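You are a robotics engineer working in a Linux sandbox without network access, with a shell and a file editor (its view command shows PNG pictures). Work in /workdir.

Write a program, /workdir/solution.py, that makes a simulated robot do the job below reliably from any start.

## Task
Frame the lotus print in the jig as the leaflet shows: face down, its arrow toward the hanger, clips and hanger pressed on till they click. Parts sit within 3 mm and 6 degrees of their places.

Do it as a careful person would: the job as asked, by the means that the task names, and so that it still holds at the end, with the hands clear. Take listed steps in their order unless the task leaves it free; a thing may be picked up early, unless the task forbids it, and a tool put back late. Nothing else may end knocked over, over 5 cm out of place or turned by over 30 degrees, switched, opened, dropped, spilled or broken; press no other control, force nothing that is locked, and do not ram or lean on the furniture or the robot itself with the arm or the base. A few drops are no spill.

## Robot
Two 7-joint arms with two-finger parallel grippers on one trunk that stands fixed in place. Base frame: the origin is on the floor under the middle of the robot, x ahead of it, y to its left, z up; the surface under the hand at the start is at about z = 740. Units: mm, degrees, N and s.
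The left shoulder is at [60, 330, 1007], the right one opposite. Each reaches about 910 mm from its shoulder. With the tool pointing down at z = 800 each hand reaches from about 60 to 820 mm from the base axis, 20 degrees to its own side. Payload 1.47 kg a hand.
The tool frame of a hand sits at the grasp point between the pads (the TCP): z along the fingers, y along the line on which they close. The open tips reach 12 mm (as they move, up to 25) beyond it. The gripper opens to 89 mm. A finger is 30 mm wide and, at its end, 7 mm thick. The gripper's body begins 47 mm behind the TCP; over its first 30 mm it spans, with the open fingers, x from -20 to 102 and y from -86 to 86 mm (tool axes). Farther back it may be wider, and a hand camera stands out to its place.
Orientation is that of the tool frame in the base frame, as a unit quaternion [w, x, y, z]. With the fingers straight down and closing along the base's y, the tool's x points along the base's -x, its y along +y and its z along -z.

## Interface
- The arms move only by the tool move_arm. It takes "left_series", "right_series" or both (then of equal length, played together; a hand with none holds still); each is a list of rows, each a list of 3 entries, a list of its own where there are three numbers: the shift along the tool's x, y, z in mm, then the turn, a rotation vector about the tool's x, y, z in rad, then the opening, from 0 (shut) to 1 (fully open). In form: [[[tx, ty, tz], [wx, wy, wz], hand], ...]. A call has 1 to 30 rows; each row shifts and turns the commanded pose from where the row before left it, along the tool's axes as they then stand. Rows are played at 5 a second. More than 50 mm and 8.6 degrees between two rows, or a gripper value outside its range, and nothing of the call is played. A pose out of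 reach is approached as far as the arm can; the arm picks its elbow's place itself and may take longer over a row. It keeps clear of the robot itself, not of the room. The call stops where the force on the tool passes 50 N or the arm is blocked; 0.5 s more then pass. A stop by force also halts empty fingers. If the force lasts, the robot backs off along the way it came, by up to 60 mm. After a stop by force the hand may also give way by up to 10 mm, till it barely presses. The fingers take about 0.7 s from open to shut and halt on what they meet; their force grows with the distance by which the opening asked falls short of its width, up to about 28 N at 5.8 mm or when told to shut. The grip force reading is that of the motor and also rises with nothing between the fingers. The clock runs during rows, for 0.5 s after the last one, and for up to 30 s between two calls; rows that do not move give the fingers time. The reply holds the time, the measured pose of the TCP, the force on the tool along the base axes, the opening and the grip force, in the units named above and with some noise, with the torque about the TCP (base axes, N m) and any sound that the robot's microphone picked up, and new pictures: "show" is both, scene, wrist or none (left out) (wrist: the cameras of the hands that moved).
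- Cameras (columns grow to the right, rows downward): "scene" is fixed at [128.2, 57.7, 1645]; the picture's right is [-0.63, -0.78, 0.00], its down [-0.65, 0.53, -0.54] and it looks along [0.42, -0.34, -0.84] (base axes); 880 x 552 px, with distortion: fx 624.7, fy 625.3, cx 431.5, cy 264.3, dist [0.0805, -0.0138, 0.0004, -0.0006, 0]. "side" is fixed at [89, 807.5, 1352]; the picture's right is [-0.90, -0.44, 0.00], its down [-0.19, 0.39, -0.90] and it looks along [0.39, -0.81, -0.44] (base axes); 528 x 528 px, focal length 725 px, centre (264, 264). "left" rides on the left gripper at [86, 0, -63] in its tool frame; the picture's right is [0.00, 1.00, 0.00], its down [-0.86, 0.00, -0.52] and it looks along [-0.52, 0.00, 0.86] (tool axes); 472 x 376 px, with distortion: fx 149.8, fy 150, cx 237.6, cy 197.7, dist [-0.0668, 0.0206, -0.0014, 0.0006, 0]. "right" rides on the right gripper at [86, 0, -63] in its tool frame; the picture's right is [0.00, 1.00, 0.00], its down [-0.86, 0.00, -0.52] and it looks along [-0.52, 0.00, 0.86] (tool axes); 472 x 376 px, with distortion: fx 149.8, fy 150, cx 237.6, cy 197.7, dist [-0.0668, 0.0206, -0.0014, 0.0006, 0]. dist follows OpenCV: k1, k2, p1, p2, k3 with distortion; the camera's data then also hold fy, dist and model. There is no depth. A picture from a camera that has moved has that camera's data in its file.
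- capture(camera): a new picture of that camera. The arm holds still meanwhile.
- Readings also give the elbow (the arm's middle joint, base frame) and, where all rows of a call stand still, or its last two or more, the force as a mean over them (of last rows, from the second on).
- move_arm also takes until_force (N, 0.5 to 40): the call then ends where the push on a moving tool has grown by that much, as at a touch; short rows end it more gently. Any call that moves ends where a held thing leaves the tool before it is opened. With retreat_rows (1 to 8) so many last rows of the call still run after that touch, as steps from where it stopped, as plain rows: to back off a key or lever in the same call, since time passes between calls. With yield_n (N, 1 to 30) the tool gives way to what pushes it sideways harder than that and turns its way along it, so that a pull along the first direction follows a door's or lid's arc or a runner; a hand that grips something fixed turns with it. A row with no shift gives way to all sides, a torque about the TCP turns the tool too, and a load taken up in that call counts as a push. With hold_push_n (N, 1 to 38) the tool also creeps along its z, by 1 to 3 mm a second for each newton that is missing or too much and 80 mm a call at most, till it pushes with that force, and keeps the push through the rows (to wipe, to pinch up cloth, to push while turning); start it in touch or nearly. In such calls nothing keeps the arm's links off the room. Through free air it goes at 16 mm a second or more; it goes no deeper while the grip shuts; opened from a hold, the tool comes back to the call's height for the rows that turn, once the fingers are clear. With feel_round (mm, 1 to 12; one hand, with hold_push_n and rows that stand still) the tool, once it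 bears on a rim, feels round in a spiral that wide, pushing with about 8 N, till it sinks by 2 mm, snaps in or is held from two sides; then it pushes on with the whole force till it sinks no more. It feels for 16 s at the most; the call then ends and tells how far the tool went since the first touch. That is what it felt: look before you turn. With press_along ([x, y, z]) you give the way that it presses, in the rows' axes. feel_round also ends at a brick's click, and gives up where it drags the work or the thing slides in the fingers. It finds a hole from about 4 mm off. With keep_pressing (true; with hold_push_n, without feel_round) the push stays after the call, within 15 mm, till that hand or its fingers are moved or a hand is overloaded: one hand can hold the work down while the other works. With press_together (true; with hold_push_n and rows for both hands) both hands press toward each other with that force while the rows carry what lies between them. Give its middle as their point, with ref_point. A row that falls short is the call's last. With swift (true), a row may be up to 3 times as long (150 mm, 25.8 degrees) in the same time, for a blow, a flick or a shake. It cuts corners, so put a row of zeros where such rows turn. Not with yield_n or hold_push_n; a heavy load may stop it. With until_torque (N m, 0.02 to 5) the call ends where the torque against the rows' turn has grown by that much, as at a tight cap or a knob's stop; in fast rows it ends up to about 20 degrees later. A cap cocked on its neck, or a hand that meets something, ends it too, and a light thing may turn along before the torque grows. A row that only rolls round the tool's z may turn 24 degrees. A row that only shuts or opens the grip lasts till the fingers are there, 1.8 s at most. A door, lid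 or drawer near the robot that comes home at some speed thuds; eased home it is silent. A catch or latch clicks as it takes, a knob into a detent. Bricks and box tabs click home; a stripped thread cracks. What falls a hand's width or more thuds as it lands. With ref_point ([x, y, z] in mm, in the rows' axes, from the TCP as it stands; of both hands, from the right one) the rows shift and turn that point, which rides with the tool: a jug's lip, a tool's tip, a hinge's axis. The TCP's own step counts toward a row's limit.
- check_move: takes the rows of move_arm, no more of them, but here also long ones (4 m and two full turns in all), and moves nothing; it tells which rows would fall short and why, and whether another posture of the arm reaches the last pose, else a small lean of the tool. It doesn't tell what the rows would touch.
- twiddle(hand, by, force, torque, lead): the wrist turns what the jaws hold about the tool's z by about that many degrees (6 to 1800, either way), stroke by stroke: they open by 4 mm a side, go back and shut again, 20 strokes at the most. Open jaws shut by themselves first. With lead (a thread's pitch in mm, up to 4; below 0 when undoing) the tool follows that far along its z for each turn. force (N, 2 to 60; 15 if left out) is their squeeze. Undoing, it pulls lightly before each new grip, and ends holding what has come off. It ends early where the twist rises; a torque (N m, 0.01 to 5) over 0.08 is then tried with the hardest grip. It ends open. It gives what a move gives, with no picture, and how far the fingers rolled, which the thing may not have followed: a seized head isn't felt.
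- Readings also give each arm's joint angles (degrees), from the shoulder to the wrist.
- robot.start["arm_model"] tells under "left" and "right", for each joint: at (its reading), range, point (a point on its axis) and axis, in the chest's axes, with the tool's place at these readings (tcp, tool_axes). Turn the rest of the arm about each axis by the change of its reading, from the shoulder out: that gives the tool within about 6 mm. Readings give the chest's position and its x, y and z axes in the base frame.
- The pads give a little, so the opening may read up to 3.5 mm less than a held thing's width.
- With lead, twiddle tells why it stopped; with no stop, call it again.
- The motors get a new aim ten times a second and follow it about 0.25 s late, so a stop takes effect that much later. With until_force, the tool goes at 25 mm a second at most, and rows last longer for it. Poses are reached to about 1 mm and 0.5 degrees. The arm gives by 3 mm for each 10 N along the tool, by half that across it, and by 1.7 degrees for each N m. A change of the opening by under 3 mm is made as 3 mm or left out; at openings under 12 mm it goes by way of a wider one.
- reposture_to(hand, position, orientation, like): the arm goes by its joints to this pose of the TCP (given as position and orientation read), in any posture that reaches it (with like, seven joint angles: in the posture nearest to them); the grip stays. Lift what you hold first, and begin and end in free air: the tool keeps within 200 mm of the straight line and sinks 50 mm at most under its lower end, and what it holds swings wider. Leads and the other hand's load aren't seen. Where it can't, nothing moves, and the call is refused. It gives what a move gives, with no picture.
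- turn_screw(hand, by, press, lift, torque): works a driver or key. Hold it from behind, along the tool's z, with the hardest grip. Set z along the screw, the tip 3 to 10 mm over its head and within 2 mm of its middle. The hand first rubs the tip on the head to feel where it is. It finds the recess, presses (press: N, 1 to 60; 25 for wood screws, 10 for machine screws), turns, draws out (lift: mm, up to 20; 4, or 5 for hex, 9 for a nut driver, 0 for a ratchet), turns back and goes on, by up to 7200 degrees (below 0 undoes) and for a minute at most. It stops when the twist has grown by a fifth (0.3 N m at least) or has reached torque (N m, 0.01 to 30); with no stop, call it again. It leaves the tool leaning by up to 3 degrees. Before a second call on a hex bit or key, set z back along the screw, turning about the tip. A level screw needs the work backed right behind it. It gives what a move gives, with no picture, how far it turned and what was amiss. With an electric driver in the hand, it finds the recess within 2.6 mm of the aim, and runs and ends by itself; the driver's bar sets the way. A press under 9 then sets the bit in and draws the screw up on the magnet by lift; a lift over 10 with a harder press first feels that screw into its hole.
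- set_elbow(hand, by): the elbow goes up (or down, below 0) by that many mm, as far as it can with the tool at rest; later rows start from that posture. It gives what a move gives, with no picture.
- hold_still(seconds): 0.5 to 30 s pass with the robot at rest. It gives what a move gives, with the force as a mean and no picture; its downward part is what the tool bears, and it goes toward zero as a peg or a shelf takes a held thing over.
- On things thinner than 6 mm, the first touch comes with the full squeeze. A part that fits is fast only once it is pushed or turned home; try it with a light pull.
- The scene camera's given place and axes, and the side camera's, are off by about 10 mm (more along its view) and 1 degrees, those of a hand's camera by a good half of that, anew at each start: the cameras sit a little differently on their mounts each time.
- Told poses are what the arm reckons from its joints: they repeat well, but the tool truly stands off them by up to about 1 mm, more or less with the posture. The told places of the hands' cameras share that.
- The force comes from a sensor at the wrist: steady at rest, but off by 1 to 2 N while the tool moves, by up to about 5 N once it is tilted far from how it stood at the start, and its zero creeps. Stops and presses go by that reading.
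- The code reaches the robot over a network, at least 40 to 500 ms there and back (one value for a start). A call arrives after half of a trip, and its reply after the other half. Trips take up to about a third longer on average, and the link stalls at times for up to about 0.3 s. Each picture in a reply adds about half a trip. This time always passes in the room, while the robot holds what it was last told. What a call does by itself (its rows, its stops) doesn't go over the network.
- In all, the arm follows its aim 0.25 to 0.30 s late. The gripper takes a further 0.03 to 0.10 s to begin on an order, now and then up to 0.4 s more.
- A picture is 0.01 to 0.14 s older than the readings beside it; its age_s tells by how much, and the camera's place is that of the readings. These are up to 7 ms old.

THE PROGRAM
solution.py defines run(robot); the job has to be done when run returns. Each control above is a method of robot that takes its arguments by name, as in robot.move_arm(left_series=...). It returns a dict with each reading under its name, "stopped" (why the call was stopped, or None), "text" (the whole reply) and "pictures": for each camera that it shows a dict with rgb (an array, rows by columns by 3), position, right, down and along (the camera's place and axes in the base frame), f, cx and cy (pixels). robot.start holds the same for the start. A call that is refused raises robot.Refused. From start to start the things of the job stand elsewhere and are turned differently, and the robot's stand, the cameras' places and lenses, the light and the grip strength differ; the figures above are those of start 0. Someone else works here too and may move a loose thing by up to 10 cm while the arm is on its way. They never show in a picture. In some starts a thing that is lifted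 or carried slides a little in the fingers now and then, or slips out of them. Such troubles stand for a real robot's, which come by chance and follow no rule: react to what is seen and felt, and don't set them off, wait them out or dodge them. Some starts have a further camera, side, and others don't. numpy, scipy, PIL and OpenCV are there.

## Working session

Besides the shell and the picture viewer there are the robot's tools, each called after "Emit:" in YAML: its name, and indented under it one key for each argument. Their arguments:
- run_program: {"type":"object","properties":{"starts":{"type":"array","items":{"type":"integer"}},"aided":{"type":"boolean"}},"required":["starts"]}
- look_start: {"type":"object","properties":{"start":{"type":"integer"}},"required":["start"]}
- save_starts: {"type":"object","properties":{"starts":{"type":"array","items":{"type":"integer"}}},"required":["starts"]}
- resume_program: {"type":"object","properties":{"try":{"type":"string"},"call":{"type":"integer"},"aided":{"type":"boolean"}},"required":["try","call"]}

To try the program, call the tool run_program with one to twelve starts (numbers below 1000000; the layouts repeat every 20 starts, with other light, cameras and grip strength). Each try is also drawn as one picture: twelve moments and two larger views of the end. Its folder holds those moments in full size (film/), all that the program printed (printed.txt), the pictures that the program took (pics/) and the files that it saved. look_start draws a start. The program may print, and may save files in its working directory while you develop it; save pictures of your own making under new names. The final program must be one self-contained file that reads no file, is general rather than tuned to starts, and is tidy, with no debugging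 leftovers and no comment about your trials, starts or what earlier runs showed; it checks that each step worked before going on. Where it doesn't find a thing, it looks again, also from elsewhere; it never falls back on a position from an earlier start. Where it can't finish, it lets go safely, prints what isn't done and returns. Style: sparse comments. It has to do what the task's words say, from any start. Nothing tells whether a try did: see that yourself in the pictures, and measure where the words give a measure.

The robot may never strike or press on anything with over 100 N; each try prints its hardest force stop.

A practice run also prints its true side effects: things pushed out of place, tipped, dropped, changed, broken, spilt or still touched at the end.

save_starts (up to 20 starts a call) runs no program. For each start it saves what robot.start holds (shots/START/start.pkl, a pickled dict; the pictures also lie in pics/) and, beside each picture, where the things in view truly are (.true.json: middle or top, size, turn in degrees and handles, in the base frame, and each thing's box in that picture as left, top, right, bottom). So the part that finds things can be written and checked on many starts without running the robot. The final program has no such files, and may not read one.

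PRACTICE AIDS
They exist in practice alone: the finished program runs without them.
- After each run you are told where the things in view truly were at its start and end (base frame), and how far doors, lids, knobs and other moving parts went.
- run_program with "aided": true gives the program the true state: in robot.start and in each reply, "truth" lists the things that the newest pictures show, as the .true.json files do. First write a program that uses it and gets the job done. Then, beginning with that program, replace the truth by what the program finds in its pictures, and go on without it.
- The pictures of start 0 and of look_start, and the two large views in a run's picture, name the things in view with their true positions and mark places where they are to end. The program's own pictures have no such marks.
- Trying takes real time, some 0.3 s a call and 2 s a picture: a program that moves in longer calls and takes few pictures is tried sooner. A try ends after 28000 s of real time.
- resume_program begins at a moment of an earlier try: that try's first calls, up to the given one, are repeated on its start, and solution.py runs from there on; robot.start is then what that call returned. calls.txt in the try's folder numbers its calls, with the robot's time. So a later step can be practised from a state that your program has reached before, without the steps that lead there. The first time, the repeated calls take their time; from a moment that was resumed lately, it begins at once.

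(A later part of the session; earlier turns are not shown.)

```bash
cd /workdir && cat src/p7_steps.py | head -420
```

```text
class Job(Bench):
    """The steps of the leaflet."""

    def pick_bar(self, kind, seat):
        """Takes the nearest bar of a kind that can be gripped, after a last look from just above it."""
        for bar in sorted((bar for bar in self.loose if bar.kind == kind), key=lambda bar: apart(bar.middle, self.jig[:3, 3])):
            grip = next(self.arm.untried(bar_grips(bar, self.jig @ seat, self.relief(bar))), None)
            if grip:
                break
        else:
            raise Trouble(f"there is no room to grip the {kind}")
        view = self.arm.travel(shift(z=28) @ grip.tool, self.relief(), grip.opening, look=True)
        T, share, _ = fit_pose([view], [bar.body], bar.T, [5, 5, 0.3, 0.3, 0.1, 3], self.scene(bar), radii=(7, 5, 3, 2, 1.5), spacing=3)
        log('bar again', (inv(bar.T) @ T)[:3, 3], rotvec_of(inv(bar.T) @ T), share)  #dbg
        if share < 0.45:
            raise Lost(bar)
        bar.T = T
        self.arm.take(bar, grip._replace(tool=bar.T @ inv(grip.in_hand)))
        return bar

    def hover(self, place):
        """Goes to the pose place(), which hangs on where the jig is, and gives a picture that shows the jig there."""
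        for _ in range(3):
            view = self.arm.travel(place(), self.relief(), look=True)
            if self.sight_jig(view):
                return view
            self.find_jig()
        raise Trouble("the jig cannot be made out")

    def sight_held(self, view, sigma, **options):
        """Refits the held thing in the hand; sigma is how far it may have slid and turned there, in tool axes."""
        held = self.arm.held
        pads = shift(z=tip_reach(held.grip) - 5)

        def in_hand(x):
            return nudge(pads, x) @ inv(pads) @ held.in_hand

        x, share, tried = fit([view], lambda x, view: [(held.body, view.seen(view.tool @ in_hand(x)))], sigma, self.scene(held), **options)
        log('in hand', held.kind, x, share, tried)  #dbg
        if share[0] > 0.5:
            held.in_hand = in_hand(x)
        return share[0] > 0.5

    def lower_bar(self, seat):
        """Lowers the held bar wide of its neighbours, draws it in over the blocks and lays it down."""
        arm, bar = self.arm, self.arm.held

        def at(along, inward, z):
            return self.jig @ seat @ shift(along, inward, z) @ inv(bar.in_hand)

        self.sight_held(self.hover(lambda: at(0, -1.5, 24)), [3, 0.7, 0.3, 0.1, 0.1, 0.7], radii=(6, 4, 3, 2, 1.5, 1.2))
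        for along, inward in (0, 0.2), (0, 1), (1, 0.8), (-1, 0.8), (0, 2), (2, 1.2), (-2, 1.2), (0, -1):
            arm.move(at(along, -1.5, 19), 10)
            arm.touch(at(along, -1.5, 10.5), at(along, inward, 10.5), at(along, inward, -3), force=2.5, step=2)
            log('bar down', (inv(self.jig @ seat) @ arm.pose @ bar.in_hand)[:3, 3], arm.force, arm.reply['right_moment'])  #dbg
            if arm.pose[2, 3] < at(0, 0, 3)[2, 3]:
                return arm.release(7)
        raise Trouble(f"the {bar.kind} does not go down into the jig")

    def seat_bar(self, name):
        kind, seat = BAR_SEATS[name]
        for _ in range(3):
            bar = self.arm.held or self.pick_bar(kind, seat)
            self.lower_bar(seat)
            view = self.see(apply(bar.T, (0, 30, 0)), yaw_of(self.jig @ seat) + 90, 170, 0, 0)
            self.sight_jig(view)
            bar.T, share, _ = fit_pose([view], [bar.body], self.jig @ seat, [2, 2, 0.3, 0.2, 0.2, 1], self.scene(bar))
            miss = abs(apply(inv(self.jig @ seat) @ bar.T, bar.body.corners) - bar.body.corners).max()
            log('bar seated', name, (inv(self.jig @ seat) @ bar.T)[:3, 3], rotvec_of(inv(self.jig @ seat) @ bar.T), share, miss)  #dbg
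            if share < 0.4:
                raise Lost(bar)
            if miss < 2.2:
                self.loose.remove(bar)
                self.seated[name] = bar, inv(self.jig) @ bar.T
                return
        raise Trouble(f"the {name} does not sit right")

    def grip_sheet(self, name, along=0.0):
        """Takes a sheet in the rack by its top edge."""
        arm, sheet = self.arm, Thing(name, SHEETS[name], None)
        G = hand((along, 0, SHEET_HEIGHT - 13 + tip_reach(THICK[name])), 180)
        self.sight_rack([arm.travel(shift(z=45) @ sheet_pose(self.rack, name, self.standing[name]) @ G, self.relief(), 44, look=True)])
        sheet.T = sheet_pose(self.rack, name, self.standing[name])
        arm.move(shift(z=18) @ sheet.T @ G)
        arm.take(sheet, Grip(sheet.T @ G, inv(G), THICK[name], 44))
        return sheet

    def slide_sheet(self, name, goal, lean=0):
        """Moves a sheet along its rails, and leaves it leaning a little to one side."""
        arm, start = self.arm, self.standing[name]
        sheet = self.grip_sheet(name, np.clip(10 - SHEET_X - (start + goal) / 2, -65, 65))
        before = arm.pose
        try:
            arm.touch(shift(z=1.5) @ before, shift(*self.rack[:3, 0] * (goal - start) + 1.5 * Z) @ before, force=4, step=5)
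        finally:
            self.standing[name] = start + (arm.pose - before)[:3, 3] @ self.rack[:3, 0]
        log('slid', name, goal, self.standing[name], arm.force)  #dbg
        arm.move(shift(*self.rack[:3, 1] * 4 * lean - 1.5 * Z) @ arm.pose @ turn(X * 2 * lean), settle=0)
        arm.release(44 - sheet.grip)
        arm.rise(25, 12)

    def slides_for(self, points, margin):
        """Where to slide the sheets that stand in the way of some points (rack axes), and at what cost."""
        litter = np.concatenate([apply(inv(self.rack) @ part.T, WIRES[part.kind]) for part in self.loose if part.kind in PARTS])
        cost, slides = 0, {}
        for name, now in self.standing.items():
            near = points[(abs(points[:, 1] - SLOTS[name]) < margin) & (points[:, 2] < SHEET_HEIGHT + 8), 0] - SHEET_X
            back, forward = near.max(initial=-np.inf) + SHEET_HALF + 0.7 * margin, near.min(initial=np.inf) - SHEET_HALF - 0.7 * margin
            if forward < now < back:
                track = litter[abs(litter[:, 1] - SLOTS[name]) < 4, 0] - SHEET_X
                goals = [min(back + 15, self.room[name])] * int(back < self.room[name]) + [max(forward - 8, -FORWARD)] * int(forward > -FORWARD)
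                price, slides[name] = min([(1 + abs(goal) / 100 + 2 * (abs(track - goal) < SHEET_HALF + 2).any(), goal) for goal in goals], default=(np.inf, now))
                cost += price
        return cost, slides

    def pinch_plans(self, part):
        """Yields (cost, slides, None) for the grips of a part that the sheets can be cleared for."""
        tried = set()
        for grip in self.arm.untried(part_grips(part, self.relief(part, False), self.rack[:3, 0], lambda in_hand: False)):
            if grip.tool[:3, :3].round(2).tobytes() not in tried:
                tried.add(grip.tool[:3, :3].round(2).tobytes())
                points = np.r_[finger_points(grip.opening), housing_points(grip.opening)]
                cost, slides = self.slides_for(apply(inv(self.rack) @ grip.tool, np.r_[points, points - 15 * Z, points - 30 * Z]), 13)
                yield cost + len(tried) / 10, slides, None

    def rake_plans(self, part):
        """Yields (cost, slides, stroke) for drawing a part along its lane with one of the open fingers."""
        corners, relief = apply(inv(self.rack) @ part.T, part.body.corners), self.relief(part, False)
        x, y, _ = corners.mean(0)
        lane = np.clip(60 * round(y / 60), -120, 120)
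        for (way, goal), yaw, aside, width in itertools.product(((-1, -50), (1, 90)), (90, 270), (0, 1, -1, 2, -2), (WIDE, 70, 50)):
            start = way * ((way * corners[:, 0]).min() - 3 + width / 2)
            T = hand((start, lane + aside, 4.5 + tip_reach(width)), yaw)
            if way * (goal - x) > 10 and relief.gap(self.rack @ T, finger_points(width), 2) > 2 and strain(self.rack @ T) < 1:
                cost, slides = self.slides_for(apply(T, housing_points(width)), 6.5)
                wide = relief.gap(self.rack @ T, finger_points(width), 3) > 2
                yield cost + 2 + way / 2 + abs(aside) / 10 - wide, slides, (T, shift(goal - x + 3 * way) @ T, width)

    def make_room(self, part):
        """Slides sheets along their rails, and a part along its lane, so that the hand can get at it; tells whether there was a way."""
        cost, slides, stroke = min([*self.pinch_plans(part), *self.rake_plans(part)], key=lambda plan: plan[0], default=(np.inf, {}, None))
        log('make room', apply(inv(self.rack), part.middle), cost, slides, stroke and (P(stroke[0]), P(stroke[1]), stroke[2]))  #dbg
        if cost == np.inf:
            return False
        for name, goal in slides.items():
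            self.slide_sheet(name, goal, np.sign(SLOTS[name] - apply(inv(self.rack), part.middle)[1]))
        if stroke:
            self.rake(part, *stroke)
        return True

    def rake(self, part, start, end, width):
        arm = self.arm
        self.sight_rack([arm.travel(self.rack @ shift(z=140) @ start, self.relief(), width, look=True)])
        arm.touch(self.rack @ shift(z=26) @ start, force=3, step=5)
        arm.touch(self.rack @ start, force=2.5, step=2)
        above = (inv(self.rack) @ arm.pose - start)[2, 3]
        if above < 3:
            arm.touch(self.rack @ shift(z=2 * above) @ end, force=4, step=5)
            part.T = shift(*(arm.pose - self.rack @ start)[:2, 3]) @ part.T
        log('raked', above, (inv(self.rack) @ arm.pose - end)[:3, 3], arm.force)  #dbg
        arm.rise(135, 15, settle=0)

    def set_down(self):
        """Lays the held small part on the empty board, as near to upright as the wrist can tip it."""
        arm, part = self.arm, self.arm.held
        relief, options = self.relief(), []
        pitch, _ = tipping(part.kind, part.in_hand)
        points = np.r_[arm.load(), finger_points(part.grip), finger_points(part.grip + 10)]
        for x, y, yaw in itertools.product((-70, -20, 30), (-50, 0), range(0, 360, 20)):
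            spot, T = apply(self.board, (x, y, 0)), hand((0, 0, 0), yaw, pitch)
            T = shift(*(spot - apply(T, part.in_hand[:3, 3]))[:2], spot[2] - apply(T, points)[:, 2].min()) @ T
            crowd = sum(apart(thing.middle, spot) < 45 for thing in self.loose if thing is not part)
            if relief.gap(T, housing_points(part.grip + 10), 8) > 3:
                options.append((crowd + max(strain(T), strain(shift(z=40) @ T)) + apart(spot, SHOULDER) / 1000 + abs(wrist_turn(T)) / 900, T))
        if not options:
            raise Trouble(f"there is no room to lay the {part.kind} down")
        T = min(options, key=lambda item: item[0])[1]
        arm.travel(shift(z=14) @ T, relief, settle=0)
        arm.touch(shift(z=-4) @ T, force=1.5, step=2)
        log('set down', part.kind, pitch, _, arm.pose[2, 3] - T[2, 3], arm.force)  #dbg
        arm.release(12)
        arm.rise(25, 8)
        self.loose.remove(part)
        self.loose.insert(0, part)

    def seat_poses(self, part, in_hand, seat, relief):
        """The easy tool poses, best first, that have a held part at its seat."""
        poses = [self.jig @ seat @ turn(Z * flip) @ inv(in_hand) for flip in ((0, 180) if part.kind == "key" else (0,))]
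        return sorted((T for T in poses if strain(T) < 0.8 and relief.gap(T, housing_points(26), 4) > 0), key=strain)

    def choose(self, kind, grips):
        """A loose part of a kind that can be gripped, or else a part that is in the way of one."""
        for look in None, self.find_parts, lambda: self.look_round(self.jig[:3, 3], kind), lambda: self.look_round(self.board[:3, 3], kind):
            if look:
                look()
            wanted = [part for part in self.loose if part.kind == kind]
            beside = [part for part in self.loose if part.kind in PARTS and part.kind != kind and any(apart(part.middle, other.middle) < 45 for other in wanted)]
            for parts in wanted, beside:
                for part in parts:
                    if next(grips(part), None):
                        return part
                for part in parts if self.standing else ():
                    self.inspect(part)
                    if next(grips(part), None) or self.make_room(part):
                        return part
            if wanted and look:
                raise Trouble(f"no {kind} can be reached")
        raise Trouble(f"no {kind} is to be found")

    def fetch(self, kind, seat):
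        """Gets a part into the hand so that it can go to its seat, setting it upright on the board first if need be."""
        arm = self.arm

        def grips(part):
            relief = self.relief(part)
            return arm.untried(part_grips(part, relief, self.rack[:3, 0], lambda in_hand: part.kind == kind and self.seat_poses(part, in_hand, seat, relief)))

        for _ in range(7):
            part = self.choose(kind, grips)
            self.inspect(part)
            grip = next(grips(part), None)
            if grip is None:
                continue
            log('pinch', part.kind, P(part.T), grip[2:], np.round(yaw_and_lean(grip.tool)[0]), yaw_and_lean(grip.tool)[1], grip.in_hand[:3, 3])  #dbg
            view = arm.travel(grip.tool @ shift(z=-30), self.relief(), grip.opening, look=True)
            if view.shows(part.middle, self.scene(part)):
                evidence, area = Patch(view, part.kind, part.middle, self.scene(part)).evidence(part.T)
                log('last look', part.kind, evidence / (area + 1), area)  #dbg
                if evidence < 0.1 * area:
                    raise Lost(part)
            arm.take(part, grip)
            arm.move(arm.pose @ shift(z=-30), 12, 0)
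            if grip.direct:
                return part
            self.set_down()
        raise Trouble(f"no {kind} comes to lie so that it can be gripped")

    def aim_part(self, seat):
        """Shows the camera the held part over its seat; gives that seat, as seen, and the tool pose that has the part in it."""
        arm, part = self.arm, self.arm.held
        key = part.kind == "key"
        mark = shift(z=6 if key else -7)
        for _ in range(2):
            poses = self.seat_poses(part, part.in_hand, seat, self.relief())
            if not poses:
                break
            around = apply(self.jig @ seat @ mark, 1.2 * POCKET.corners if key else np.c_[disc(0, 0, 5.5, 8), np.full(8, 3)])
            for back, height in (0, 26), (7, 26), (7, 33), (14, 33), (20, 40):
                T = shift(*height * Z - back * unit(poses[0][:3, 0] * (1, 1, 0))) @ poses[0]
                if in_sight(apply(T, MOUNT[:3, 3]), around, [(part.body, T @ part.in_hand)]):
                    break
            view = arm.travel(T, self.relief(), look=True)
            if not self.sight_held(view, [1.5, 0.4, 0.01, 0.01, 0.01, 0.3], spacing=1.5):
                break
            if key:
                found = find_pocket(view, self.jig @ seat @ mark, self.things())
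            else:
                found = find_pin(view, apply(self.jig @ seat, mark[:3, 3]), [(part.body, part.T)])
                found = None if found is None else flat(*found, yaw_of(self.jig @ seat))
            if found is not None:
                log('seat', part.kind, back, height, (inv(self.jig @ seat) @ found @ inv(mark))[:3, 3], yaw_of(inv(self.jig @ seat) @ found))  #dbg
                goals = [found @ inv(mark) @ turn(Z * flip) @ inv(part.in_hand) for flip in (0, 180)]
                return inv(self.jig) @ found @ inv(mark), min(goals, key=lambda T: np.linalg.norm(rotvec_of(inv(arm.pose) @ T)))
            self.find_jig()
        return None, None

    def feel_in(self, goal):
        """Dabs the held part down round a tool pose till it sinks into its pocket or onto its pin; tells whether it did."""
        arm, part = self.arm, self.arm.held
        key = part.kind == "key"
        rim, sunk = (11.6, 3.5) if key else (4.5, 2.3)
        sight = apply(goal, MOUNT[:3, 3]) - apply(goal, part.in_hand[:3, 3])
        level, slant = flat(*goal[:3, 3], bearing(sight)), np.hypot(*sight[:2]) / sight[2]
        arm.move(shift(z=rim + 9) @ goal, 10, 2)
        arm.zero = arm.force  #dbg
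        top, dabs = rim, []
        for _ in range(20):
            # What is lower in the hand than it was taken to be is also farther from the camera.
            slid = np.array([0.85 * slant * (top - rim), 0])
            spot = likeliest_spot(np.mean(self.offsets[key], 0) + slid, dabs, top - sunk)
            T = shift(*level[:3, :2] @ spot) @ goal
            arm.touch(shift(z=top + 2.5) @ T, shift(z=top - rim - 1) @ T, force=4.5, step=1.2)
            dabs.append(apply(inv(level), arm.pose[:3, 3]))
            log('dab', part.kind, spot, dabs[-1], arm.force - arm.zero, arm.reply['right_moment'])  #dbg
            if dabs[-1][2] < top - sunk:
                self.offsets[key].append(dabs[-1][:2] - slid)
                log('entered', part.kind, len(dabs), dabs[-1], top, slant, yaw_and_lean(goal))  #dbg
                return True
            top = max(dab[2] for dab in dabs[-4:])
            arm.rise(top + 3 - dabs[-1][2], settle=0)
        return False

    def sight_part(self, part, seat):
        """Measures a part that should be in its seat, from two sides; gives its pose in the seat's axes, or None."""
        along = yaw_of(self.jig @ seat)
        views = [self.see(apply(self.jig @ seat, part_middle(part.kind)), yaw, 105, 25, 10)
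                 for yaw in sorted((along + 45 + 90 * np.arange(4)) % 360, key=lambda yaw: abs(yaw - 180))[:2]]
        fits = [fit_pose(views, [part.body], self.jig @ seat @ turn(Z * yaw), [1.5, 1.5, 0.5, 0.3, 0.3, 6], self.scene(part), spacing=1.5) for yaw in (0, 8, -8, 18, -18)]
        T, share, _ = max(fits, key=lambda item: item[1])
        log('seated', part.kind, (inv(self.jig @ seat) @ T)[:3, 3], rotvec_of(inv(self.jig @ seat) @ T), share, _, [(round(yaw_of(inv(self.jig @ seat) @ f[0]), 1), round(f[1], 2)) for f in fits])  #dbg
        return inv(self.jig @ seat) @ T if share > 0.45 else None

    def twist(self, part, seat, angle):
        """Turns a clip or the hanger on its pin."""
        arm = self.arm
        yaw = min(yaw_of(self.jig @ seat) + 180 * np.arange(2), key=lambda yaw: strain(hand(apply(self.jig, seat[:3, 3]), yaw)) + abs(wrap(yaw - 180)) / 900)
        T = hand(apply(self.jig @ seat, (0, 0, tip_reach(14) - 2)), yaw)
        arm.travel(shift(z=22) @ T, self.relief(), 26)
        arm.touch(T, force=3, step=3)
        arm.jaws(0)
        arm.play(line(arm.pose, arm.pose @ turn(Z * -angle), degrees=3), 1)
        log('twisted', angle, arm.width, arm.force, arm.reply['right_moment'])  #dbg
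        arm.jaws(26)
        arm.rise(25, 12, settle=0)

    def start_part(self, kind, seat):
        """Gets a part into its pocket or onto its pin and lets it go; gives the part and its seat as seen."""
        arm = self.arm
        part = arm.held or self.fetch(kind, seat)
        for _ in range(2):
            seen, goal = self.aim_part(seat)
            if goal is not None and self.feel_in(goal):
                arm.release(7)
                arm.rise(25, 10, settle=0)
                part.T = self.jig @ seen
                return part, seen
        self.set_down()
        raise Trouble(f"the {kind} does not find its place")

    def align(self, part, seat):
        """Turns a clip or the hanger on its pin till it points the right way; once pressed on, it turns no more."""
        for limit in 2, 2.5, 3, 4:
            T = self.sight_part(part, seat)
            if T is None or np.linalg.norm(T[:3, 3] - Z) > 3:
                raise Lost(part, "is not on its pin")
            if abs(yaw_of(T)) < limit:
                return
            self.twist(part, seat, -yaw_of(T))
        raise Lost(part, "does not turn on its pin")

    def seat_part(self, name):
        arm, (kind, seat) = self.arm, PART_SEATS[name]
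        arm.clicked = False
        part, seen = self.start_part(kind, seat)
        if kind != "key" and not arm.clicked:
            self.align(part, seen)
        height = self.feel_height(apply(seen, (0, 0, HALF_HEIGHT[kind])), above=14)
        log('height', name, height)  #dbg
        if height < 3.5 if kind != "key" else height > 1:
            before = arm.pose[2, 3]
            arm.push(12 if kind == "key" else 32)
            height += arm.pose[2, 3] - before
        arm.rise(25, 12, settle=0)
        if not (height < 1.8 if kind == "key" else arm.clicked):
            raise Lost(part, "has not gone home")
        self.loose.remove(part)
        self.seated[name] = part, seen

    def pick_sheet(self, name):
        if self.standing[name] > 10:
            self.slide_sheet(name, 0)
        sheet = self.grip_sheet(name)
        del self.standing[name]
        self.arm.rise(30, 8)
        return sheet

    def lower_sheet(self, level):
        """Stands the held sheet in the rebate, one corner first, and lets it down on one finger."""
        arm, sheet = self.arm, self.arm.held

        def standing(corner, dip=0.0, lean=0.0):
            return self.jig @ shift(*corner) @ turn(X * -lean) @ turn(Y * -dip) @ shift(SHEET_HALF) @ inv(sheet.in_hand)

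        def corner():
            return apply(inv(self.jig) @ arm.pose @ sheet.in_hand, (-SHEET_HALF, 0, 0))

        # The first sheet's corner comes down inside the lip, on the jig's floor.
        inset, sunk = (12, LIP) if level == LIP else (9, 0)
        x, y = inset - REBATE_X, inset - REBATE_Y
        self.hover(lambda: standing((x, y, BAR_HEIGHT + 16), 7))
        arm.move(standing((x, y, level + 9), 7), 8, 0)
        arm.touch(standing((x, y, level - sunk - 7), 7), force=1.5, step=1)
        floor = corner()[2] + sunk
        log('sheet corner', sheet.kind, corner() - (x, y, level - sunk), arm.force, arm.reply['right_moment'])  #dbg
        arm.move(standing((x, y, floor + 2), 7))
        found = arm.touch(standing((-REBATE_X - 8, y, floor + 2), 7), force=1.5, step=0.8)
        log('sheet wall', found, corner() - (-REBATE_X, y, level), arm.force, arm.reply['right_moment'])  #dbg
        x = corner()[0] + 1.2 - (BAR_HEIGHT - level - 2) * np.tan(np.radians(7))
        arm.play([standing((x, y, floor + 1.5), dip) for dip in (5.5, 4, 2.5)])
        found = arm.play([standing((x, y, floor + 1.5), dip) for dip in np.arange(2, -4, -0.4)], until_force=1.2)
        dip = np.degrees(np.arcsin((inv(self.jig) @ arm.pose @ sheet.in_hand)[2, 0])) + 0.5
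        log('sheet level', found, dip, corner() - (-REBATE_X, y, level), arm.force, arm.reply['right_moment'])  #dbg
        arm.play([standing((x, y - 1, floor + 1.5 + sheet.grip * lean / 120), dip, lean) for lean in np.linspace(0, 35, 8)[1:]], 1)
        found = arm.touch(standing((x, -REBATE_Y - 4, floor + 0.7 + sheet.grip * 0.29), dip, 35), force=1.5, step=0.8)
        log('sheet foot', found, corner() - (-REBATE_X, -REBATE_Y, level), arm.force, arm.reply['right_moment'])  #dbg
        arm.held = None
        for width in 14, 26, 40:
            arm.jaws(width)
        tip = apply(inv(self.jig) @ arm.pose, (0, -20, tip_reach(40)))
        angles = np.linspace(np.arctan2(tip[2] - level, tip[1] + REBATE_Y), np.arcsin((BAR_HEIGHT + 6.5 - level) / 112), 9)[1:]
        way = [(tip[0], 112 * np.cos(a) - REBATE_Y, level + 112 * np.sin(a)) for a in angles]
        way += [(tip[0], y, way[-1][2]) for y in np.linspace(way[-1][1], REBATE_Y + 12, 9)[1:]]
        arm.play([shift(*self.jig[:3, :3] @ (point - tip)) @ arm.pose for point in way], 1)
        arm.rise(30)

    def settle_sheet(self, name, top):
        """Feels whether a sheet lies flat in the rebate; where it rides on a bar, draws it off with the fingertips."""
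        arm, signs = self.arm, np.array([(1, 1), (-1, -1), (1, -1), (-1, 1)])
        spots = np.c_[signs * (REBATE_X - 24, REBATE_Y - 11), np.full(4, top)]
        for _ in range(5):
            self.sight_jig(self.see(self.jig[:3, 3], 180, 200, 0, 0, 0))
            heights = [self.feel_height(spot, above=BAR_HEIGHT + 14 - top) for spot in spots[:2]]
            log('sheet heights', name, np.array(heights))  #dbg
            if max(heights) < 2.5:
                return
            heights += [self.feel_height(spot, above=BAR_HEIGHT + 14 - top) for spot in spots[2:]]
            way = -unit(np.r_[np.array(heights) @ signs, 0])
            self.feel_height(way * (45, 53, 0) / max(abs(way[1]), 0.7) - 8 * way + Z * top, above=BAR_HEIGHT + 14 - top)
```

```bash
cd /workdir && sed -n 420,470p src/p7_steps.py; cat src/p6_job.py
```

```text
            self.feel_height(way * (45, 53, 0) / max(abs(way[1]), 0.7) - 8 * way + Z * top, above=BAR_HEIGHT + 14 - top)
            arm.play(line(arm.pose, shift(*self.jig[:3, :3] @ way * 10) @ arm.pose, 1.5), hold_push_n=4)
            log('sheet drawn', np.array(heights), way, arm.force)  #dbg
            arm.rise(15)
        raise Trouble(f"the {name} does not lie flat")

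    def lay_sheet(self, name):
        level = LIP + sum(THICK[layer] for layer in LAYERS[:LAYERS.index(name)])
        if name not in self.seated:
            sheet = self.arm.held or self.pick_sheet(name)
            self.lower_sheet(level)
            self.seated[name] = sheet, shift(0, -SHEET_HEIGHT / 2, level + THICK[name] / 2) @ turn(X * -90)
        self.settle_sheet(name, level + THICK[name])

    def recover(self, trouble):
        if not self.arm.held:
            self.arm.move(self.arm.pose @ shift(z=-35), 15)
        if isinstance(trouble, Lost):
            thing = trouble.thing
            if thing.kind in PARTS:
                self.loose.remove(thing)
                self.look_round(thing.middle, thing.kind)
            elif thing.kind in self.standing:
                self.find_rack()
            elif thing.kind in SHEETS:
                raise trouble
            else:
                self.find_fallen_bar(thing)

    def attempt(self, step, *arguments):
        """Does a step, with a few more tries after a trouble; tells whether it is done."""
        trouble = None
        for _ in range(5):
            try:
                if trouble:
                    self.recover(trouble)
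                step(*arguments)
                return True
            except Trouble as error:
                trouble = error
                print(*arguments, error)
                log(traceback.format_exc())  #dbg
        return False


# Seats in the jig's axes.
BAR_SEATS = {"right bar": ("long bar", flat(0, -SHORT, 0)), "left bar": ("long bar", flat(0, SHORT, 0, 180)),
             "near bar": ("plain short bar", flat(-LONG, 0, 0, -90)), "far bar": ("pinned short bar", flat(LONG, 0, 0, 90))}
CORNERS = {"near right": (-1, -1), "near left": (-1, 1), "far right": (1, -1), "far left": (1, 1)}
PART_SEATS = {f"{name} key": ("key", flat(x * (LONG - 14), y * (SHORT - 14), BAR_HEIGHT - 6, -45 * x * y)) for name, (x, y) in CORNERS.items()}
PART_SEATS |= {f"{name} clip": ("clip", flat(x * 45, y * (SHORT - PIN_INSET), BAR_HEIGHT + 7, -90 * y)) for name, (x, y) in CORNERS.items()}
PART_SEATS["hanger"] = "hanger", flat(LONG - PIN_INSET, 0, BAR_HEIGHT + 7)
LAYERS = ("pane", "mount", "print", "backing")
LIP, REBATE_X, REBATE_Y = 4.0, LONG - BAR_WIDTH, SHORT - BAR_WIDTH
FORWARD = 135.0
BOARD = Body([box(-155, 155, -140, 140, -BOARD_HEIGHT, 0)])
LEAFLET = Body([box(190 + 10 * k, 600, -420, 420, -12, 17.3 * k + 5) for k in range(17)])
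WALL = Body([box(-600, 600, -700, -335, -8, 900)])
SHEET_ROOM = Body([box(-SHEET_HALF - 1.5, SHEET_HALF + 1.5, -6, 6, 0, SHEET_HEIGHT + 1)])


class Bench:
    """What is known of the things on the table, and the looks that keep it up to date."""

    def __init__(self, robot):
        self.arm = Arm(robot)
        self.jig = self.rack = self.board = None
        self.standing, self.room, self.loose, self.seated = dict.fromkeys(SLOTS, 0.0), {}, [], {}
        self.offsets = {True: [(0, 0)] * 2, False: [(-0.5, 0)] * 2}

    def fixtures(self):
        scene = [(JIG_BASE, self.jig), (JIG_BLOCKS, self.jig)]
        return scene + ([] if self.rack is None else [(PLATE, self.rack), (RAILS, self.rack)])

    def things(self, without=None):
        for thing, seat in self.seated.values():
            thing.T = self.jig @ seat
        if self.arm.held:
            self.arm.held.T = self.arm.pose @ self.arm.held.in_hand
        things = self.loose + [thing for thing, _ in self.seated.values()]
        return [(thing.body, thing.T) for thing in things if thing is not without]

    def opaque_sheets(self):
        return [(SHEETS[name], sheet_pose(self.rack, name, slid)) for name, slid in self.standing.items() if name != "pane" and self.rack is not None]

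    def scene(self, without=None):
        """All that can hide a thing."""
        return self.fixtures() + self.opaque_sheets() + self.things(without)

    def bars(self, without=None):
        return [thing for thing in self.loose + [thing for thing, _ in self.seated.values()] if "bar" in thing.kind and thing is not without]

    def ground(self, without=None):
        """All that a loose thing may lie on."""
        scene = self.fixtures() + [(thing.body, self.jig @ seat) for thing, seat in self.seated.values() if thing.kind not in PARTS]
        scene += [(bar.body, bar.T) for bar in self.bars(without) if bar in self.loose]
        return Relief(scene + ([] if self.board is None else [(BOARD, self.board)]), self.jig[2, 3] - JIG_FLOOR)

    def relief(self, without=None, sheets=True):
        """All that the hand must keep clear of."""
        if self.jig is None:
            return Relief([(LEAFLET, shift(450, -260, TABLE + JIG_FLOOR))], TABLE + 160)
        scene = self.fixtures() + self.things(without if self.arm.held is None else self.arm.held)
        scene += [(PIN, thing.T @ shift(x, PIN_INSET, BAR_HEIGHT)) for thing in self.loose + [thing for thing, _ in self.seated.values()]
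                  if thing is not without and thing is not self.arm.held for x in PINS.get(thing.kind, ())]
        if self.rack is None:
            scene += [(Body([box(-200, 200, -600, -160, 0, 130)]), self.jig), (LEAFLET, shift(*self.jig[:3, 3]))]
        else:
            scene += [(SHEET_ROOM, sheet_pose(self.rack, name, slid)) for name, slid in self.standing.items() if sheets]
            scene += [(WALL, shift(*self.rack[:3, 3])), (LEAFLET, shift(min(self.jig[0, 3], self.rack[0, 3]), self.rack[1, 3] + 270, self.jig[2, 3]))]
        if self.board is not None:
            scene.append((BOARD, self.board))
        return Relief(scene, self.jig[2, 3] - JIG_FLOOR + (30 if self.board is None else 0))

    def see(self, target, yaw, height, back=40, pitch=5, width=WIDE):
        """Takes a picture of a target from about there, or from as near to that as the arm goes easily."""
        relief, options = self.relief(), []
        for swing, nearer in itertools.product((0, 20, -20, 45, -45), (0, 40, -40, 80, 120)):
            T = viewpoint(target + nearer * unit((SHOULDER - target) * (1, 1, 0)), yaw + swing, height, back, pitch)
            lift = max(12 - relief.hand_gap(T, width, 8, self.arm.load()), 0)
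            T = shift(z=lift) @ T
            options.append((abs(swing) + abs(nearer) + lift + 200 * max(strain(T) - 0.5, 0), T))
        return self.arm.travel(min(options, key=lambda item: item[0])[1], relief, None if self.arm.held else width, look=True)

    def feel_height(self, point, yaw=180, above=14):
        """Lowers the shut fingers on a point of the jig; gives how far above it they touch."""
        arm, T = self.arm, self.jig @ hand(np.asarray(point) + Z * tip_reach(0), yaw)
        arm.travel(shift(z=above) @ T, self.relief(), 0, 2)
        arm.zero = arm.force
        arm.touch(shift(z=-4) @ T)
        return arm.pose[2, 3] - T[2, 3]

    def calibrate(self):
        """Finds the jig, and on it how the camera sits on the hand."""
        for y in -260, -100, -420, -260:
            self.jig = None
            self.jig = rough_jig([self.see(np.array([490, y, TABLE]), 180, 400, 20, 15)])
            if self.jig is None:
                continue
            stations = (180, 230, 40, 15, WIDE), (120, 220, 50, 10, 40), (65, 170, 50, -5, WIDE), (215, 140, 60, 0, 16), (270, 160, 40, 0, WIDE)
            self.jig = fit_camera_and_jig([self.see(self.jig[:3, 3], *station) for station in stations])
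            if self.jig is not None:
                height = self.feel_height((0, 0, 0))
                log('floor', P(self.jig), height)  #dbg
                self.arm.rise(40)
                if abs(height) < 3:
                    self.jig = shift(z=height) @ self.jig
                    return
        raise Trouble("the jig is not to be found")

    def sight_jig(self, view):
        """Refits the jig in a picture; tells whether it is still about where it was."""
        for radii in (2, 1.5, 1.2), (5, 3, 2, 1.5, 1.2):
            jig, share, tried = fit_jig([view], self.jig, self.fixtures()[2:] + self.opaque_sheets() + self.things(), radii)
            log('jig', (inv(self.jig) @ jig)[:3, 3], share, tried)  #dbg
            if share > (0.8 if radii[0] == 2 else 0.55) and tried > 40:
                self.jig = jig
                return True
        return False

    def find_jig(self):
        for yaw in 180, 230, 130:
            view = self.see(self.jig[:3, 3], yaw, 300, 50, 10)
            if self.sight_jig(view):
                return
            before, rough = self.jig, rough_jig([view])
            for self.jig in nearby(flat(*rough[:2, 3], before[2, 3], yaw_of(rough)), 4) if rough is not None else ():
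                if self.sight_jig(view):
                    return
            self.jig = before
        raise Trouble("the jig is not to be found")

    def find_rack(self):
        for y, yaw in (-280, 180), (-200, 220), (-340, 150):
            views = [self.see(self.jig[:3, 3] + (dx, y, 0), yaw + swing, 360, 60, 10) for dx, swing in ((0, 0), (-90, 40))]
            rack = find_rack(views, self.jig, self.standing)
            if rack is not None:
                self.rack = rack
                return
        raise Trouble("the rack is not to be found")

    def sight_rack(self, views):
        """Refits the rack in some pictures; if it has been moved, finds it anew and gives up the step."""
        rack, share, tried = fit_rack(views, self.rack, self.standing, self.fixtures()[:2] + self.things(), (4, 3, 2, 1.5, 1.2))
        log('rack', (inv(self.rack) @ rack)[:3, 3], share, tried)  #dbg
        if share < 0.4 and tried > 40:
            self.find_rack()
            raise Trouble("the rack has been moved")
        self.rack = rack

    def find_bars(self):
        kinds = [kind for name, (kind, _) in BAR_SEATS.items() if name not in self.seated]
        halves = [LONG if kind == "long bar" else SHORT for kind in kinds]
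        for dy, swing in (0, 0), (-90, -50), (50, 30):
            views = [self.see(self.jig[:3, 3] + (dx, y + dy, 0), yaw + swing, height, back, 10)
                     for dx, y, yaw, height, back in ((0, 290, 200, 330, 70), (-20, 260, 270, 280, 40))]
            found = find_bars(views, self.jig, halves)
            if len(found) == len(halves):
                break
        else:
            raise Trouble("a bar is not to be found")
        found.sort(key=lambda item: (-item[0], pin_contrast(views, item[1])))
        self.loose = [thing for thing in self.loose if thing.kind in PARTS] + [Thing(kind, BARS[half], T) for kind, (half, T) in zip(kinds, found)]
        if self.board is None:
            middles = [bar.middle for bar in self.loose if bar.kind not in PARTS]
            self.board = flat(*np.median(middles, 0)[:2], self.jig[2, 3] - JIG_FLOOR + BOARD_HEIGHT, np.median([wrap(yaw_of(T), 180) for _, T in found]))
        for bar in self.bars():
            if bar in self.loose and abs(bar.T[2, 3] - self.board[2, 3]) < 3:
                bar.T = flat(*bar.T[:2, 3], self.board[2, 3], yaw_of(bar.T))

    def find_fallen_bar(self, bar):
        """Looks for a bar round the place where it was last."""
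        for swing in 0, 50, -50:
            views = [self.see(bar.middle * (1, 1, 0) + Z * self.jig[2, 3], yaw + swing, height, 60, 10) for yaw, height in ((170, 300), (260, 240))]
            self.sight_jig(views[0])
            T = find_fallen_bar(views, bar, self.bars(bar), self.ground(bar), self.scene(bar))
            if T is not None:
                bar.T = T
                return
        self.find_bars()

    def find_parts(self):
        """Looks for the loose small parts round the rack."""
        yaw = yaw_of(self.rack)
        if self.standing:
            stations = [(SHEET_X, y, 180, 235, 20, 10) for y in (140, 60, 0, -60, -150)]
        else:
            stations = [(SHEET_X, y, 180, 200, 30, 5) for y in (130, 0, -140)]
        stations += [(-100, -130, 130, 200, 50, 5), (-120, 0, 200, 200, 20, 5), (-110, 120, 270, 200, 50, 5)]
        views = [self.see(apply(self.rack, (x, y, 0)), yaw + swing, *rest) for x, y, swing, *rest in stations]
        self.loose = [thing for thing in self.loose if thing.kind not in PARTS or apply(inv(self.rack), thing.middle)[1] > 200]
        self.sight_rack(views)
        self.room = self.room or {name: room_behind(views, self.rack, name, self.scene()) for name in self.standing}
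        for kind in COUNTS:
            self.collect(views, kind, grid(self.rack, (-235, 200), (-250, 200), 2))

    def look_round(self, place, kind):
        """Looks for a small part that has gone astray near a place."""
        place = np.r_[place[:2], self.jig[2, 3]]
        views = [self.see(place, yaw, height, 50, 5) for yaw, height in ((130, 210), (230, 210), (290, 260))]
        self.collect(views, kind, grid(shift(*place), (-160, 160), (-160, 160), 2))

    def collect(self, views, kind, points):
        """Adds to the loose things the likeliest parts of a kind that the views show, as many as are missing."""
        known = self.loose + [thing for thing, _ in self.seated.values()]
        wanted = COUNTS[kind] - sum(thing.kind == kind for thing in known)
        scene, ground, found = self.scene(), self.ground(), []
        points[..., 2] = ground.height(points) + 6
        for strength, point in spot_parts(views, kind, points, self.opaque_sheets()):
            if sum(score > 0.6 for score, _ in found) >= wanted or strength < 0.3:
                break
            if any(thing.kind in PARTS and thing.body.distance(thing.T, point) < 8 for thing in known + [part for _, part in found]):
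                continue
            T, sure = find_part(views, kind, point, scene, ground)
            if sure > 0.5:
                found.append((strength * sure, Thing(kind, PARTS[kind], T)))
        self.loose += [part for _, part in sorted(found, key=lambda item: -item[0])[:wanted]]

    def inspect(self, part):
        """Measures a small part from close by, from two sides."""
        relief, point, options = self.relief(), part.middle, []
        hiding = self.opaque_sheets() + self.fixtures()
        for yaw, pitch, back in itertools.product(range(0, 360, 20), (0, 15), (45, 15)):
            T = viewpoint(point, yaw, 115, back, pitch)
            lift = max(10 - relief.hand_gap(T, WIDE), 0)
            T = shift(z=lift) @ T
            eye = apply(T, MOUNT[:3, 3])
            if strain(T) < 0.8 and in_sight(eye, point + [(0, 0, 3), (9, 0, 3), (-9, 0, 3), (0, 9, 3), (0, -9, 3)], hiding):
                options.append((lift + 0.2 * pitch + 0.3 * (45 - back) + 20 * strain(T), unit(point - eye), T))
        if not options:
            raise Trouble(f"the {part.kind} is out of sight")
        now = wrist_turn(self.arm.pose)
        first = min(options, key=lambda item: item[0] + 0.08 * abs(wrist_turn(item[2]) - now))
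        second = min(options, key=lambda item: item[0] + 150 * abs(np.linalg.norm(item[1] - first[1]) - 0.5)
                     + 0.08 * abs(wrist_turn(item[2]) - wrist_turn(first[2])))
        views = [self.arm.travel(T, relief, WIDE, look=True) for _, _, T in (first, second)]
        ground = self.ground()
        points = grid(shift(*point), (-30, 31), (-30, 31), 1.5)
        points[..., 2] = ground.height(points) + 6
        spots = [spot for strength, spot in spot_parts(views, part.kind, points, self.opaque_sheets()) if strength > 0.3]
        for spot in [point] + sorted(spots, key=lambda spot: apart(spot, point))[:2]:
            T, sure = find_part(views, part.kind, spot, self.scene(part), ground)
            if sure > 0.6:
                part.T = T @ turn(X * 180) if part.kind == "key" and T[2, 2] < 0 else T
                return views
        raise Lost(part)
```

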